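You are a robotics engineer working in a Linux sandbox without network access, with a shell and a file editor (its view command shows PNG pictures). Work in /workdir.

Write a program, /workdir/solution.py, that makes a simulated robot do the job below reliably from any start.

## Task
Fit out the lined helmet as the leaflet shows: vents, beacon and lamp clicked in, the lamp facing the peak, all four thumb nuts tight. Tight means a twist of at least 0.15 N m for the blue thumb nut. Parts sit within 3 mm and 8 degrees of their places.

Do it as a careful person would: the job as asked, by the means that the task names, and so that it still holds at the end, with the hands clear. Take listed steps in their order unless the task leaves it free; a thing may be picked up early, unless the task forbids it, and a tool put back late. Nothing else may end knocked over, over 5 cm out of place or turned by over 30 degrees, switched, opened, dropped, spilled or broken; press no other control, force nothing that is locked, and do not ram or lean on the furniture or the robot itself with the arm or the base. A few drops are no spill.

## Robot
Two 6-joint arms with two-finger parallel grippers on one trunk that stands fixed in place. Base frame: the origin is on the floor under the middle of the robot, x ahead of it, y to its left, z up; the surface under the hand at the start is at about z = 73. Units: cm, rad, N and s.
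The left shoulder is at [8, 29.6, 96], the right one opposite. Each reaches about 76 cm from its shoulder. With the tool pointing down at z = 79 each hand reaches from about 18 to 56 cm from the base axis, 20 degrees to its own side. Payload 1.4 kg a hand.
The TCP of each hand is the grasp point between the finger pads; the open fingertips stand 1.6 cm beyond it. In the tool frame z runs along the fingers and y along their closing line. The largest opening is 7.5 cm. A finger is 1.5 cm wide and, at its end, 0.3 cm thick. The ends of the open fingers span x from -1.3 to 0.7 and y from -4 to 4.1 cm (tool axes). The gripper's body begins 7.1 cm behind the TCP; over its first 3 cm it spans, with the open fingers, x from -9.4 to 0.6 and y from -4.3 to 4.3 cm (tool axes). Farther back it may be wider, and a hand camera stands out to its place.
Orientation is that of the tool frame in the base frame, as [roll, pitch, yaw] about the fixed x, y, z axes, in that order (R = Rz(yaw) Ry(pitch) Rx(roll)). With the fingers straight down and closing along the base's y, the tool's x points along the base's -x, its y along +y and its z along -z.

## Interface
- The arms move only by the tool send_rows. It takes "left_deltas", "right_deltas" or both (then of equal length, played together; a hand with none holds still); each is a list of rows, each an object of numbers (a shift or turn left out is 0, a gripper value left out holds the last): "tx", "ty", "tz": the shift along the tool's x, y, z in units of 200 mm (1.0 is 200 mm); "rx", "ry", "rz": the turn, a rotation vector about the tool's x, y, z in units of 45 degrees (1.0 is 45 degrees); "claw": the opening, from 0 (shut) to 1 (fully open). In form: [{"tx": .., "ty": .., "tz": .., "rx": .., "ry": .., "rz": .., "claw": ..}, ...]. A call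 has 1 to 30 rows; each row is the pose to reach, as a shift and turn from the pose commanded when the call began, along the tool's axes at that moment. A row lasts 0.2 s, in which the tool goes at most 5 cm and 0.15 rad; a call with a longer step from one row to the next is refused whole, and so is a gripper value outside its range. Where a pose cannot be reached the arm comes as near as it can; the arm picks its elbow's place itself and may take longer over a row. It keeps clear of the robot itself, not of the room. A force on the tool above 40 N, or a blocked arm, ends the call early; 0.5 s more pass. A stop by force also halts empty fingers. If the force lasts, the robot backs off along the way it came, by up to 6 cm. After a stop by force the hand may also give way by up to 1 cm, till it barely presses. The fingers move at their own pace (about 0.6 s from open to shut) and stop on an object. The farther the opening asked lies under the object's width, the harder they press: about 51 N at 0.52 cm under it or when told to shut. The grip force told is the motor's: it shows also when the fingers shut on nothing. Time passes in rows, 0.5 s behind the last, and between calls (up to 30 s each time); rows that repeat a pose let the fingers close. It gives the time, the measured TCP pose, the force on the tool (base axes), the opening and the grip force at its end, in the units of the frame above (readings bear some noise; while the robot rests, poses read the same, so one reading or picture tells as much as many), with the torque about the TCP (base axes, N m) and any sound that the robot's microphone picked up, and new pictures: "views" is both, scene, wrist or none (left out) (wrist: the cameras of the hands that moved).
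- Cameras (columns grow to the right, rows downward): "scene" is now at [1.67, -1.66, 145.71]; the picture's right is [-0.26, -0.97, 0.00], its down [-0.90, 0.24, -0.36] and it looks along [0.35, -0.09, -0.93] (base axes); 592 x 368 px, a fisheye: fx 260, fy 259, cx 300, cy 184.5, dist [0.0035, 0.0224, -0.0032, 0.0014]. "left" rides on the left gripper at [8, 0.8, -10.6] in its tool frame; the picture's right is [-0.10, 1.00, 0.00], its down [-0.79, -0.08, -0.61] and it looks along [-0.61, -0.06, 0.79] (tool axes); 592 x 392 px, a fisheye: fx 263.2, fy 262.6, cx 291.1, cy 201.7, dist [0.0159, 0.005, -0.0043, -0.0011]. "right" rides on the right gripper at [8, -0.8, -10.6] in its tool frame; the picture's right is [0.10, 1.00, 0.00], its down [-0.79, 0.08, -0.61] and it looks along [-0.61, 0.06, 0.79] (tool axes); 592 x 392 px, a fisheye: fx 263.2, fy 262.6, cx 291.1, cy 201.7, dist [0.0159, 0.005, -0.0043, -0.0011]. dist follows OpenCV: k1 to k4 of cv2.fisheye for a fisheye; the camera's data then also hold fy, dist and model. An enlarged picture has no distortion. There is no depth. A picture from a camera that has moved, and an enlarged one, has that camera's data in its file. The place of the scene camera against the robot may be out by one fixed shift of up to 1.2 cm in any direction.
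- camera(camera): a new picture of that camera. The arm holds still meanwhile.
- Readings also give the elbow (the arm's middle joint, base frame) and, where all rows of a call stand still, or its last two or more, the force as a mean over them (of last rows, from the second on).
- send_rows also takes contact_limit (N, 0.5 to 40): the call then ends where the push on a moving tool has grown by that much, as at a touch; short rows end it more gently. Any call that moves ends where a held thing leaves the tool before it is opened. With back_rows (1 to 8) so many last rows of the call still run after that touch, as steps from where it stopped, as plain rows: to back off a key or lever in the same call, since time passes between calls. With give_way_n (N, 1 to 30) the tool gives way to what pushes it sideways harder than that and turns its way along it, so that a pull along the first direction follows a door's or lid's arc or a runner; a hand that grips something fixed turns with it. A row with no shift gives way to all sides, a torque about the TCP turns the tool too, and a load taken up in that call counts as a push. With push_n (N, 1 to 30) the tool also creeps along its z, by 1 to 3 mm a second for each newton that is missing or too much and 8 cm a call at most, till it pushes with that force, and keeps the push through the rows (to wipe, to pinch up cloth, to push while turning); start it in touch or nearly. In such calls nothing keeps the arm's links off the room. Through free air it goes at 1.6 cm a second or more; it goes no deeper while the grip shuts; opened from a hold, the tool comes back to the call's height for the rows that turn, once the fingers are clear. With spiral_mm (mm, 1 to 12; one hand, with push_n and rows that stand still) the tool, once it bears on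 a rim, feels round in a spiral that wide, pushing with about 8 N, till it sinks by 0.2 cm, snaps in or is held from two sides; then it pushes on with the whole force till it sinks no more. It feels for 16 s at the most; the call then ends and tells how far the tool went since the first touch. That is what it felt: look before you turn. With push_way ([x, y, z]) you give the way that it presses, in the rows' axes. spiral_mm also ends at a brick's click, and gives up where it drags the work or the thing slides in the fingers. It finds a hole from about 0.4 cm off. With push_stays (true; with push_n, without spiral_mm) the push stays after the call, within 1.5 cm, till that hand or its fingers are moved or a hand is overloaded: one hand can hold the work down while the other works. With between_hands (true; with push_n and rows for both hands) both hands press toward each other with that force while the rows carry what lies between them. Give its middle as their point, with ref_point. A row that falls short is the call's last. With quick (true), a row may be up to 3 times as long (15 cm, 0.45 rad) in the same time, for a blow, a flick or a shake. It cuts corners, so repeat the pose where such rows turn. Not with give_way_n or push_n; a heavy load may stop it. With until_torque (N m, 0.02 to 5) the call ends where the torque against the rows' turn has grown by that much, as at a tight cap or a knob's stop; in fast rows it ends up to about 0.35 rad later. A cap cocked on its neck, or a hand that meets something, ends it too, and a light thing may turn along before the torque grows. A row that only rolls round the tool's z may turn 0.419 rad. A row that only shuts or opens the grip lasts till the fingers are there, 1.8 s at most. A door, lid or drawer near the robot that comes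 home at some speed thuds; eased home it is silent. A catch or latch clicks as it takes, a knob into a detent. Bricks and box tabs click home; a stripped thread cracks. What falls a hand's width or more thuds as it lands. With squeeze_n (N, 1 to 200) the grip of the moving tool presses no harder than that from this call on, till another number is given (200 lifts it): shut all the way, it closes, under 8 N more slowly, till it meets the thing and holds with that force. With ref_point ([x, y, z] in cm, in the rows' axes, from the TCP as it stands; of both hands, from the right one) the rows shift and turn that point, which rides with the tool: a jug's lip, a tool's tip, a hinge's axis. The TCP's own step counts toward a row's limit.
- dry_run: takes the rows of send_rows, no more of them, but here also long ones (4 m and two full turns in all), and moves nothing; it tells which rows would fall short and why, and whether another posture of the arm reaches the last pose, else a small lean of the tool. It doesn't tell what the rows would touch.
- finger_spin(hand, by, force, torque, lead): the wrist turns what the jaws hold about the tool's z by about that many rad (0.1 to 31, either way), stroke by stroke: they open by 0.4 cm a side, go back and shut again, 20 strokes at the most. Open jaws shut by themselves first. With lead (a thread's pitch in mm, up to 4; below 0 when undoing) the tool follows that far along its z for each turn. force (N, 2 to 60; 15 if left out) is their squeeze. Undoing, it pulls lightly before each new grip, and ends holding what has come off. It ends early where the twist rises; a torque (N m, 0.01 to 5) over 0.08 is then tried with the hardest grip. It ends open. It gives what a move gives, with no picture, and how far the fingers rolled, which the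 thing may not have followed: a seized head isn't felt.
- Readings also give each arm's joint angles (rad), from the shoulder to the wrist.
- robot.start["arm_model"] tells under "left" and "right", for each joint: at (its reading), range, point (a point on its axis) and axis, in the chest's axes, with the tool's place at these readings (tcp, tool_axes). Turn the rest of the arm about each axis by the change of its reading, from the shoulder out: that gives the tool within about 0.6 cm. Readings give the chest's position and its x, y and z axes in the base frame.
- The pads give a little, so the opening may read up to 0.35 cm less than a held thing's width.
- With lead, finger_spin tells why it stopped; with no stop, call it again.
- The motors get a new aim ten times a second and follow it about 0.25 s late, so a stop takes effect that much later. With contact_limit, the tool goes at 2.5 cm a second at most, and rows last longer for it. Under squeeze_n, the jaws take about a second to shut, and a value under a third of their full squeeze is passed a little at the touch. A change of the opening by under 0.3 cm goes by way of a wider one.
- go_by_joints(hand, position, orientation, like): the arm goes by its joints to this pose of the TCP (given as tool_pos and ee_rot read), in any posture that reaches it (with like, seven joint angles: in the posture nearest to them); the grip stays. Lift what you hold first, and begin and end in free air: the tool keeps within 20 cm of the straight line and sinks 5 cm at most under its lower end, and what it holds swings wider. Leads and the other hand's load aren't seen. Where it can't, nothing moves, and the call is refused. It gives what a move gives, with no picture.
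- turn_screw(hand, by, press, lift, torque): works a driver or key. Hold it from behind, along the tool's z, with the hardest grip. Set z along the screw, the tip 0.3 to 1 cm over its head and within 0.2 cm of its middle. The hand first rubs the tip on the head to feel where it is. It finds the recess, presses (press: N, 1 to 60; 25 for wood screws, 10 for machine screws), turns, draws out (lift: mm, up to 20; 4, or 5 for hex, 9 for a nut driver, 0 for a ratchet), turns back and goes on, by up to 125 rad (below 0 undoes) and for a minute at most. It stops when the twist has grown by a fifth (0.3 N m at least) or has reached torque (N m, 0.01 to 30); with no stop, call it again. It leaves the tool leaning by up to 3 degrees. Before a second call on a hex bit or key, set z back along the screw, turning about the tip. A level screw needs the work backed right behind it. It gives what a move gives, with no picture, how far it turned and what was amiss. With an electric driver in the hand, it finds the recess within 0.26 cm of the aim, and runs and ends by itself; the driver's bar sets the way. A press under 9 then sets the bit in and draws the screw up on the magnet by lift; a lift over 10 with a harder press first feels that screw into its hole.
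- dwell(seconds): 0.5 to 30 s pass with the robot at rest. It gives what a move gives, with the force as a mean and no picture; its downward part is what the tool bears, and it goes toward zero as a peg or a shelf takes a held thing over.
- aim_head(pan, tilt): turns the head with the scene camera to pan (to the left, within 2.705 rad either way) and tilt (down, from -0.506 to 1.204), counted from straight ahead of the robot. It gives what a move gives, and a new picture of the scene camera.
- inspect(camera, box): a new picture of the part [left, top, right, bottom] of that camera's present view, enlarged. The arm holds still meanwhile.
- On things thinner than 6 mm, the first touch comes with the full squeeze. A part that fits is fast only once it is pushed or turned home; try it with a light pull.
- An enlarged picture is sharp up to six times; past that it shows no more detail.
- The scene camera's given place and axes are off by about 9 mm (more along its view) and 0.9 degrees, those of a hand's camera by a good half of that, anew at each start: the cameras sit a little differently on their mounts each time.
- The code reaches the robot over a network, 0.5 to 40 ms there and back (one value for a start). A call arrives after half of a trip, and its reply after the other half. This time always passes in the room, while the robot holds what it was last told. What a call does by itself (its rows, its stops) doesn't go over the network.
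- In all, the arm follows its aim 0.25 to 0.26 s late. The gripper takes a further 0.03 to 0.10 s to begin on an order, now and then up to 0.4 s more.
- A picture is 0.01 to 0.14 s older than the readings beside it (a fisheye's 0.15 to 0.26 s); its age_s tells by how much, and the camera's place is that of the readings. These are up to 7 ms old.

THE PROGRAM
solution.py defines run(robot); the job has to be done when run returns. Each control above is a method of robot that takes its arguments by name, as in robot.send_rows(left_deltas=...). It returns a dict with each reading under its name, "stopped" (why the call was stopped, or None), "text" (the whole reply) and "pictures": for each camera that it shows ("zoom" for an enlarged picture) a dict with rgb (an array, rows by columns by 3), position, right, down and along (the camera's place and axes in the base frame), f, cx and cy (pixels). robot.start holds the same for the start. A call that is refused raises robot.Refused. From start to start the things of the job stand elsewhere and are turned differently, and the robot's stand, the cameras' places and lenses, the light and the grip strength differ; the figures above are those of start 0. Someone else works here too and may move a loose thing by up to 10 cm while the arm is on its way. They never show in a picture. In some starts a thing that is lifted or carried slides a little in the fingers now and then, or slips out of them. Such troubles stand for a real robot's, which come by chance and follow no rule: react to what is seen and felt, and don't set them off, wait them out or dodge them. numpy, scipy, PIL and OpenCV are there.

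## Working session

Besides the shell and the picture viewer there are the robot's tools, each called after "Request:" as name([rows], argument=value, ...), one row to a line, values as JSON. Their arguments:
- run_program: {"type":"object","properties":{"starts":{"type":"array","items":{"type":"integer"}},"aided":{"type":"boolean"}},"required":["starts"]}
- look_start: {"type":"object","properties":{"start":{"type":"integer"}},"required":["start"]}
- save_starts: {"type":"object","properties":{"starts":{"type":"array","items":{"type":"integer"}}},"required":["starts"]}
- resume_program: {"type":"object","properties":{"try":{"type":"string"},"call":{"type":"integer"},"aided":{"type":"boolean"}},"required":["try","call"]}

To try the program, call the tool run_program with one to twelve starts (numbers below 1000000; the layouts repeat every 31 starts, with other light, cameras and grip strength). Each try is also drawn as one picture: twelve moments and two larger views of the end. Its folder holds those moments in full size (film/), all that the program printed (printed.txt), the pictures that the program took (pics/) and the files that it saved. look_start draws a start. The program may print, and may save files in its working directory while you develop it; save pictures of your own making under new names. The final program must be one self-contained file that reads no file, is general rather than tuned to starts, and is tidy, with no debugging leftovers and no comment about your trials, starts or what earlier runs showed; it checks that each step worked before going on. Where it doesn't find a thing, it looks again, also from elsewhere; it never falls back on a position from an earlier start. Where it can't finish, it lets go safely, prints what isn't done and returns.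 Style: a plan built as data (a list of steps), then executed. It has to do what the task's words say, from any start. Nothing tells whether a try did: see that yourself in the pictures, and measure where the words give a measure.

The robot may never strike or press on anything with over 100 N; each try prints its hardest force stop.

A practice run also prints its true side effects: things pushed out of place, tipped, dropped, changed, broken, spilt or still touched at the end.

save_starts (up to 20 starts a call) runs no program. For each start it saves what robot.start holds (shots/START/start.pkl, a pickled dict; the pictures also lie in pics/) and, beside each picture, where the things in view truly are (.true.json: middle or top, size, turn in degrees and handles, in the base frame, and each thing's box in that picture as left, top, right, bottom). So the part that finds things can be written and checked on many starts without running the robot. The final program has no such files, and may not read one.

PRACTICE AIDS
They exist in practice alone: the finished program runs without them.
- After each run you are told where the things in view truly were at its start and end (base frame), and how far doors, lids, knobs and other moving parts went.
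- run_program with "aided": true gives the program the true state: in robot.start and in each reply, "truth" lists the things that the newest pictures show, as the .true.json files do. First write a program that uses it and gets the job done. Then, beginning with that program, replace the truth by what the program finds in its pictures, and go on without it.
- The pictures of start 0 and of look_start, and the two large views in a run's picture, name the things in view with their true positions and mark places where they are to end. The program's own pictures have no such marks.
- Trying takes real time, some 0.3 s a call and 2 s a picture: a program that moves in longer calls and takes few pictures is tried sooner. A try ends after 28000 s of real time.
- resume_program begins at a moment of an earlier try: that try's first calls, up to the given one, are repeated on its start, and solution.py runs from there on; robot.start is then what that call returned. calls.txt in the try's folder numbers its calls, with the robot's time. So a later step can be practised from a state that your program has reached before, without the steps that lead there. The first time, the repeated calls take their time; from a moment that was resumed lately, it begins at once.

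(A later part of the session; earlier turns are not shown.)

```bash
cd /workdir && R=runs/017_start15; grep -v ' helmet \[\| refit \| grip (\|CHECK' $R/log.txt | sed 's/  */ /g; s/ t[0-9]* c[0-9]*//' | cut -c1-330
```

```text
[360] [{'name': 'blue thumb nut', 'centre': [37.5, -4.2, 89.4], 'size': [2.2, 2.2, 1.5], 'yaw': 93.0, 'tilt': 0, 'foot_top_z': [88.7, 90.2]}, {'name': 'lined helmet', 'centre': [37.5, 0.0, 81.9], 'size': [27.0, 21.6, 15.4], 'yaw': -90.0, 'tilt': 0, 'foot_top_z': [74.2, 89.6]}]
[363] sq 10 F [-3.2 -2.3 -0.5 0.11 0. 0.08] lag [ 8.94 7.6 12.69] 2.14 9.4
[364] sq 10 F [ 2.8 1. 1.7 -0.08 0.05 0.09] lag [ 5.98 5.7 10.6 ] 2.14 9.9
[365] rest [-2.1 -2.2 1.3 0.08 0.01 0.11]
[368] [{'name': 'blue thumb nut', 'centre': [37.5, -4.2, 89.4], 'size': [2.2, 2.2, 1.5], 'yaw': 76.0, 'tilt': 0, 'foot_top_z': [88.7, 90.2]}, {'name': 'lined helmet', 'centre': [37.5, 0.0, 81.9], 'size': [27.0, 21.6, 15.4], 'yaw': -90.0, 'tilt': 0, 'foot_top_z': [74.2, 89.6]}]
[371] sq 10 F [ 2.5 0.7 2. -0.03 0.02 0.12] lag [ 7.94 4.6 15.69] 2.13 10.9
[372] sq 10 F [-1.6 -2.3 -0.3 0.02 0.09 0.14] lag [ 2.98 5.7 18.6 ] 2.11 10.2
[373] rest [-1.5 -2.4 0.1 0.05 0.05 0.08]
[376] [{'name': 'blue thumb nut', 'centre': [37.5, -4.3, 89.4], 'size': [2.2, 2.2, 1.5], 'yaw': 69.0, 'tilt': 0, 'foot_top_z': [88.7, 90.2]}, {'name': 'lined helmet', 'centre': [37.5, -0.1, 81.9], 'size': [27.0, 21.6, 15.4], 'yaw': -90.0, 'tilt': 0, 'foot_top_z': [74.2, 89.6]}]
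[379] sq 18 F [ 2.1 0.7 1.4 -0.04 0.04 0.21] lag [ 3.94 6.6 22.69] 2.09 13.9
[380] sq 18 F [-1.2 -2.6 0.8 0.08 0.05 0.14] lag [12.98 -5.3 18.6 ] 2.09 13.9
[381] rest [-2.1 -2.4 1. 0. 0.03 0.11]
[384] [{'name': 'blue thumb nut', 'centre': [37.5, -4.3, 89.4], 'size': [2.2, 2.2, 1.5], 'yaw': 64.0, 'tilt': 0, 'foot_top_z': [88.7, 90.2]}, {'name': 'lined helmet', 'centre': [37.5, -0.1, 81.9], 'size': [27.0, 21.6, 15.4], 'yaw': -90.0, 'tilt': 0, 'foot_top_z': [74.2, 89.6]}]
[387] sq 25 F [3.8 2.7 3.4 0.04 0.11 0.07] lag [10.94 2.6 12.69] 2.06 21.5
[388] STOP stopped in row 15 (right hand): the held thing left the tool; the commanded pose is now the measured one
[388] t: 619.7
left_tool_pos: [25.72, 29.97, 111.09]
left_ee_rot: [-3.142, 0.641, -3.14]
left_ft_force: [-0.9, 0.3, 0.3]
left_torque: [-0.02, -0.01, -0.01]
left_width: 7.48
left_finger_force: 0.1
left_joint angles: [0.003, -0.55, 0.0, 1.749, 1.3, 1.574, 0.005]
left_elbow: [-5.81, 30.02, 118.5]
right_tool_pos: [39.16, -5.18, 90.61]
right_ee_rot: [-3.131, 0.286, 2.857]
right_ft_force: [1.2, 1.3, 0.9]
right_torque: [0.0, -0.04, -0.04]
right_width: 0.0
right_finger_force: 45.0
right_joint angles: [0.654, 0.52, 0.0, 1.442, 1.016, 1.808, 0.922]
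right_elbow: [18.01, -20.81, 118.92]
right joints allow a turn about the tool's z of: [1.047, -3.142]
chest position: [0.02, 0.01, 96.0]
chest axes: [[1.0, 0.0, 0.0], [0.0, 1.0, 0.0], [0.0, 0.0, 1.0]]
head pan, tilt: [0.0, 1.052]
stopped in row 15 (right hand): the held thing left the tool; the commanded pose is now the measured one
[389] rest [ 0.7 1.1 -0.1 -0.01 -0.05 0. ]
[392] [{'name': 'blue thumb nut', 'centre': [37.4, -4.3, 89.4], 'size': [2.2, 2.2, 1.5], 'yaw': 56.0, 'tilt': 0, 'foot_top_z': [88.7, 90.2]}, {'name': 'lined helmet', 'centre': [37.5, -0.1, 81.9], 'size': [27.0, 21.6, 15.4], 'yaw': -90.0, 'tilt': 0, 'foot_top_z': [74.2, 89.6]}]
[395] sq 25 F [2.8 0.9 0.2 0.02 0.07 0.13] lag [28.94 4.6 17.69] 2.02 22.6
[396] STOP stopped in row 10 (right hand): the held thing left the tool; the commanded pose is now the measured one
[396] t: 636.9
left_tool_pos: [25.72, 29.96, 111.09]
left_ee_rot: [-3.142, 0.641, -3.14]
left_ft_force: [0.4, -0.3, -1.0]
left_torque: [0.01, 0.01, 0.0]
left_width: 7.48
left_finger_force: 0.0
left_joint angles: [0.003, -0.55, 0.0, 1.749, 1.3, 1.574, 0.005]
left_elbow: [-5.81, 30.02, 118.5]
right_tool_pos: [39.3, -4.4, 90.79]
right_ee_rot: [3.136, 0.293, -2.847]
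right_ft_force: [2.0, 1.5, 0.5]
right_torque: [-0.02, -0.06, -0.08]
right_width: 0.0
right_finger_force: 10.2
right_joint angles: [0.658, 0.494, 0.0, 1.482, 0.888, 1.669, 0.349]
right_elbow: [17.5, -21.08, 119.19]
right joints allow a turn about the tool's z of: [1.745, -2.443]
chest position: [0.02, 0.01, 96.0]
chest axes: [[1.0, 0.0, 0.0], [0.0, 1.0, 0.0], [0.0, 0.0, 1.0]]
head pan, tilt: [0.0, 1.052]
stopped in row 10 (right hand): the held thing left the tool; the commanded pose is now the measured one
[397] rest [ 1.3 1.2 -0.1 0.01 -0.1 -0.04]
[400] [{'name': 'blue thumb nut', 'centre': [37.4, -4.4, 89.4], 'size': [2.2, 2.2, 1.5], 'yaw': 54.0, 'tilt': 0, 'foot_top_z': [88.7, 90.2]}, {'name': 'lined helmet', 'centre': [37.5, -0.2, 81.9], 'size': [27.0, 21.6, 15.4], 'yaw': -91.0, 'tilt': 0, 'foot_top_z': [74.2, 89.6]}]
[403] sq 32 F [ 0.4 -2.2 0.6 -0.01 0.14 0.18] lag [12.94 9.6 26.69] 2.09 30.4
[404] STOP stopped in row 15 (right hand): the held thing left the tool; the commanded pose is now the measured one
[404] t: 653.8
left_tool_pos: [25.72, 29.96, 111.1]
left_ee_rot: [-3.142, 0.641, -3.14]
left_ft_force: [-0.2, -0.5, -0.3]
left_torque: [0.0, -0.02, 0.01]
left_width: 7.48
left_finger_force: 0.0
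left_joint angles: [0.003, -0.55, 0.0, 1.749, 1.3, 1.574, 0.005]
left_elbow: [-5.81, 30.02, 118.5]
right_tool_pos: [39.09, -5.3, 90.66]
right_ee_rot: [-3.128, 0.29, 2.86]
right_ft_force: [1.7, -0.3, 0.2]
right_torque: [0.01, -0.08, -0.01]
right_width: 0.0
right_finger_force: 0.0
right_joint angles: [0.656, 0.517, 0.0, 1.445, 1.018, 1.812, 0.92]
right_elbow: [17.9, -20.81, 119.02]
right joints allow a turn about the tool's z of: [1.047, -3.142]
chest position: [0.02, 0.01, 96.0]
chest axes: [[1.0, 0.0, 0.0], [0.0, 1.0, 0.0], [0.0, 0.0, 1.0]]
head pan, tilt: [0.0, 1.052]
stopped in row 15 (right hand): the held thing left the tool; the commanded pose is now the measured one
[405] rest [ 0.9 0.1 0.3 0. -0.13 -0.04]
[408] [{'name': 'blue thumb nut', 'centre': [37.3, -4.4, 89.4], 'size': [2.2, 2.2, 1.5], 'yaw': 49.0, 'tilt': 0, 'foot_top_z': [88.7, 90.2]}, {'name': 'lined helmet', 'centre': [37.4, -0.2, 81.9], 'size': [27.0, 21.6, 15.4], 'yaw': -91.0, 'tilt': 0, 'foot_top_z': [74.2, 89.6]}]
[411] sq 32 F [ 2. -1.1 2.5 0.11 0.23 0.39] lag [ 7.94 13.6 47.69] 2.06 33.7
[412] STOP stopped in row 14 (right hand): the held thing left the tool; the commanded pose is now the measured one
[412] t: 671.3
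left_tool_pos: [25.72, 29.96, 111.1]
left_ee_rot: [-3.142, 0.641, -3.14]
left_ft_force: [-0.4, 0.3, 0.3]
left_torque: [-0.02, 0.01, -0.02]
left_width: 7.48
left_finger_force: 0.1
left_joint angles: [0.003, -0.548, 0.0, 1.749, 1.3, 1.574, 0.005]
left_elbow: [-5.81, 30.02, 118.5]
right_tool_pos: [38.98, -5.18, 90.64]
right_ee_rot: [-3.126, 0.281, 3.019]
right_ft_force: [2.1, 1.3, 0.4]
right_torque: [-0.02, -0.09, -0.05]
right_width: 0.0
right_finger_force: 0.0
right_joint angles: [0.656, 0.51, 0.0, 1.459, 0.983, 1.778, 0.761]
right_elbow: [17.81, -20.9, 118.99]
right joints allow a turn about the tool's z of: [1.222, -2.967]
chest position: [0.02, 0.01, 96.0]
chest axes: [[1.0, 0.0, 0.0], [0.0, 1.0, 0.0], [0.0, 0.0, 1.0]]
head pan, tilt: [0.0, 1.052]
stopped in row 14 (right hand): the held thing left the tool; the commanded pose is now the measured one
[413] rest [ 1.8 0.7 -0.4 -0.03 -0.03 -0.01]
[416] [{'name': 'blue thumb nut', 'centre': [37.2, -4.5, 89.4], 'size': [2.2, 2.2, 1.5], 'yaw': 33.0, 'tilt': 0, 'foot_top_z': [88.7, 90.2]}, {'name': 'lined helmet', 'centre': [37.4, -0.3, 81.9], 'size': [27.0, 21.6, 15.4], 'yaw': -92.0, 'tilt': 0, 'foot_top_z': [74.2, 89.6]}]
[419] STOP stopped in row 14 (right hand): the held thing left the tool; the commanded pose is now the measured one
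[419] t: 685.0
left_tool_pos: [25.72, 29.98, 111.1]
left_ee_rot: [-3.142, 0.641, -3.14]
left_ft_force: [0.3, 0.6, 0.3]
left_torque: [-0.03, 0.02, 0.02]
left_width: 7.48
left_finger_force: 0.1
left_joint angles: [0.003, -0.548, 0.0, 1.749, 1.3, 1.574, 0.005]
left_elbow: [-5.81, 30.02, 118.5]
right_tool_pos: [38.4, -3.85, 90.84]
right_ee_rot: [3.108, 0.293, -2.274]
right_ft_force: [-6.9, -4.2, -2.5]
right_torque: [0.02, -0.1, 0.01]
right_width: 0.0
right_finger_force: 44.0
right_joint angles: [0.663, 0.482, 0.0, 1.499, 0.88, 1.48, -0.197]
right_elbow: [17.2, -21.2, 119.39]
right joints allow a turn about the tool's z of: [2.269, -1.92]
chest position: [0.02, 0.01, 96.0]
chest axes: [[1.0, 0.0, 0.0], [0.0, 1.0, 0.0], [0.0, 0.0, 1.0]]
head pan, tilt: [0.0, 1.052]
stopped in row 14 (right hand): the held thing left the tool; the commanded pose is now the measured one
[420] rest [-1.4 -1.7 -0.9 0.05 -0.02 -0.05]
[423] [{'name': 'blue thumb nut', 'centre': [37.3, -4.5, 89.4], 'size': [2.2, 2.2, 1.5], 'yaw': 33.0, 'tilt': 0, 'foot_top_z': [88.7, 90.2]}, {'name': 'lined helmet', 'centre': [37.4, -0.3, 81.9], 'size': [27.0, 21.6, 15.4], 'yaw': -92.0, 'tilt': 0, 'foot_top_z': [74.2, 89.6]}]
[426] sq 200 F [2.2 0.4 1.5 0.07 0.17 0.58] lag [10.94 11.6 64.69] 2.0 58.0
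[427] STOP stopped in row 9 (right hand): the held thing left the tool; the commanded pose is now the measured one
[427] t: 699.3
left_tool_pos: [25.72, 29.96, 111.1]
left_ee_rot: [-3.142, 0.641, -3.14]
left_ft_force: [-0.2, 0.3, -0.2]
left_torque: [0.0, -0.02, -0.02]
left_width: 7.48
left_finger_force: 0.1
left_joint angles: [0.003, -0.548, 0.0, 1.749, 1.302, 1.574, 0.005]
left_elbow: [-5.81, 30.02, 118.5]
right_tool_pos: [38.92, -4.1, 90.96]
right_ee_rot: [3.126, 0.285, -2.812]
right_ft_force: [2.6, 0.9, -0.6]
right_torque: [-0.02, -0.08, -0.06]
right_width: 0.0
right_finger_force: 45.1
right_joint angles: [0.663, 0.49, 0.0, 1.48, 0.895, 1.648, 0.321]
right_elbow: [17.41, -21.09, 119.3]
right joints allow a turn about the tool's z of: [1.745, -2.443]
chest position: [0.02, 0.01, 96.0]
chest axes: [[1.0, 0.0, 0.0], [0.0, 1.0, 0.0], [0.0, 0.0, 1.0]]
head pan, tilt: [0.0, 1.052]
stopped in row 9 (right hand): the held thing left the tool; the commanded pose is now the measured one
[428] rest [ 1.5 1.2 0.2 0.03 -0.05 -0.04]
[431] [{'name': 'blue thumb nut', 'centre': [37.2, -4.5, 89.4], 'size': [2.2, 2.2, 1.5], 'yaw': 9.0, 'tilt': 0, 'foot_top_z': [88.7, 90.2]}, {'name': 'lined helmet', 'centre': [37.4, -0.3, 81.9], 'size': [27.0, 21.6, 15.4], 'yaw': -92.0, 'tilt': 0, 'foot_top_z': [74.2, 89.6]}]
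[434] sq 200 F [2.1 0.6 0.8 0.01 0.13 0.16] lag [36.94 0.6 15.69] 1.82 58.0
[435] STOP stopped in row 5 (right hand): the torque grew by the amount asked; the commanded pose is now the measured one
[435] t: 713.8
left_tool_pos: [25.72, 29.96, 111.1]
left_ee_rot: [-3.142, 0.641, -3.14]
left_ft_force: [-0.3, 0.4, 0.8]
left_torque: [0.02, -0.02, -0.04]
left_width: 7.48
left_finger_force: 0.2
left_joint angles: [0.003, -0.548, 0.0, 1.749, 1.302, 1.574, 0.005]
left_elbow: [-5.81, 30.02, 118.5]
right_tool_pos: [38.72, -4.03, 90.97]
right_ee_rot: [3.115, 0.286, -2.478]
right_ft_force: [1.3, 2.2, 0.7]
right_torque: [0.03, -0.06, -0.03]
right_width: 0.0
right_finger_force: 44.7
right_joint angles: [0.661, 0.485, 0.0, 1.489, 0.881, 1.545, -0.002]
right_elbow: [17.32, -21.21, 119.4]
right joints allow a turn about the tool's z of: [2.094, -2.094]
chest position: [0.02, 0.01, 96.0]
chest axes: [[1.0, 0.0, 0.0], [0.0, 1.0, 0.0], [0.0, 0.0, 1.0]]
head pan, tilt: [0.0, 1.052]
stopped in row 5 (right hand): the torque grew by the amount asked; the commanded pose is now the measured one
[436] rest [2.2 2.1 1.5 0. 0.07 0.04]
[439] [{'name': 'blue thumb nut', 'centre': [37.3, -4.5, 89.4], 'size': [2.2, 2.2, 1.5], 'yaw': 8.0, 'tilt': 0, 'foot_top_z': [88.7, 90.2]}, {'name': 'lined helmet', 'centre': [37.4, -0.3, 81.9], 'size': [27.0, 21.6, 15.4], 'yaw': -92.0, 'tilt': 0, 'foot_top_z': [74.2, 89.6]}]
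```

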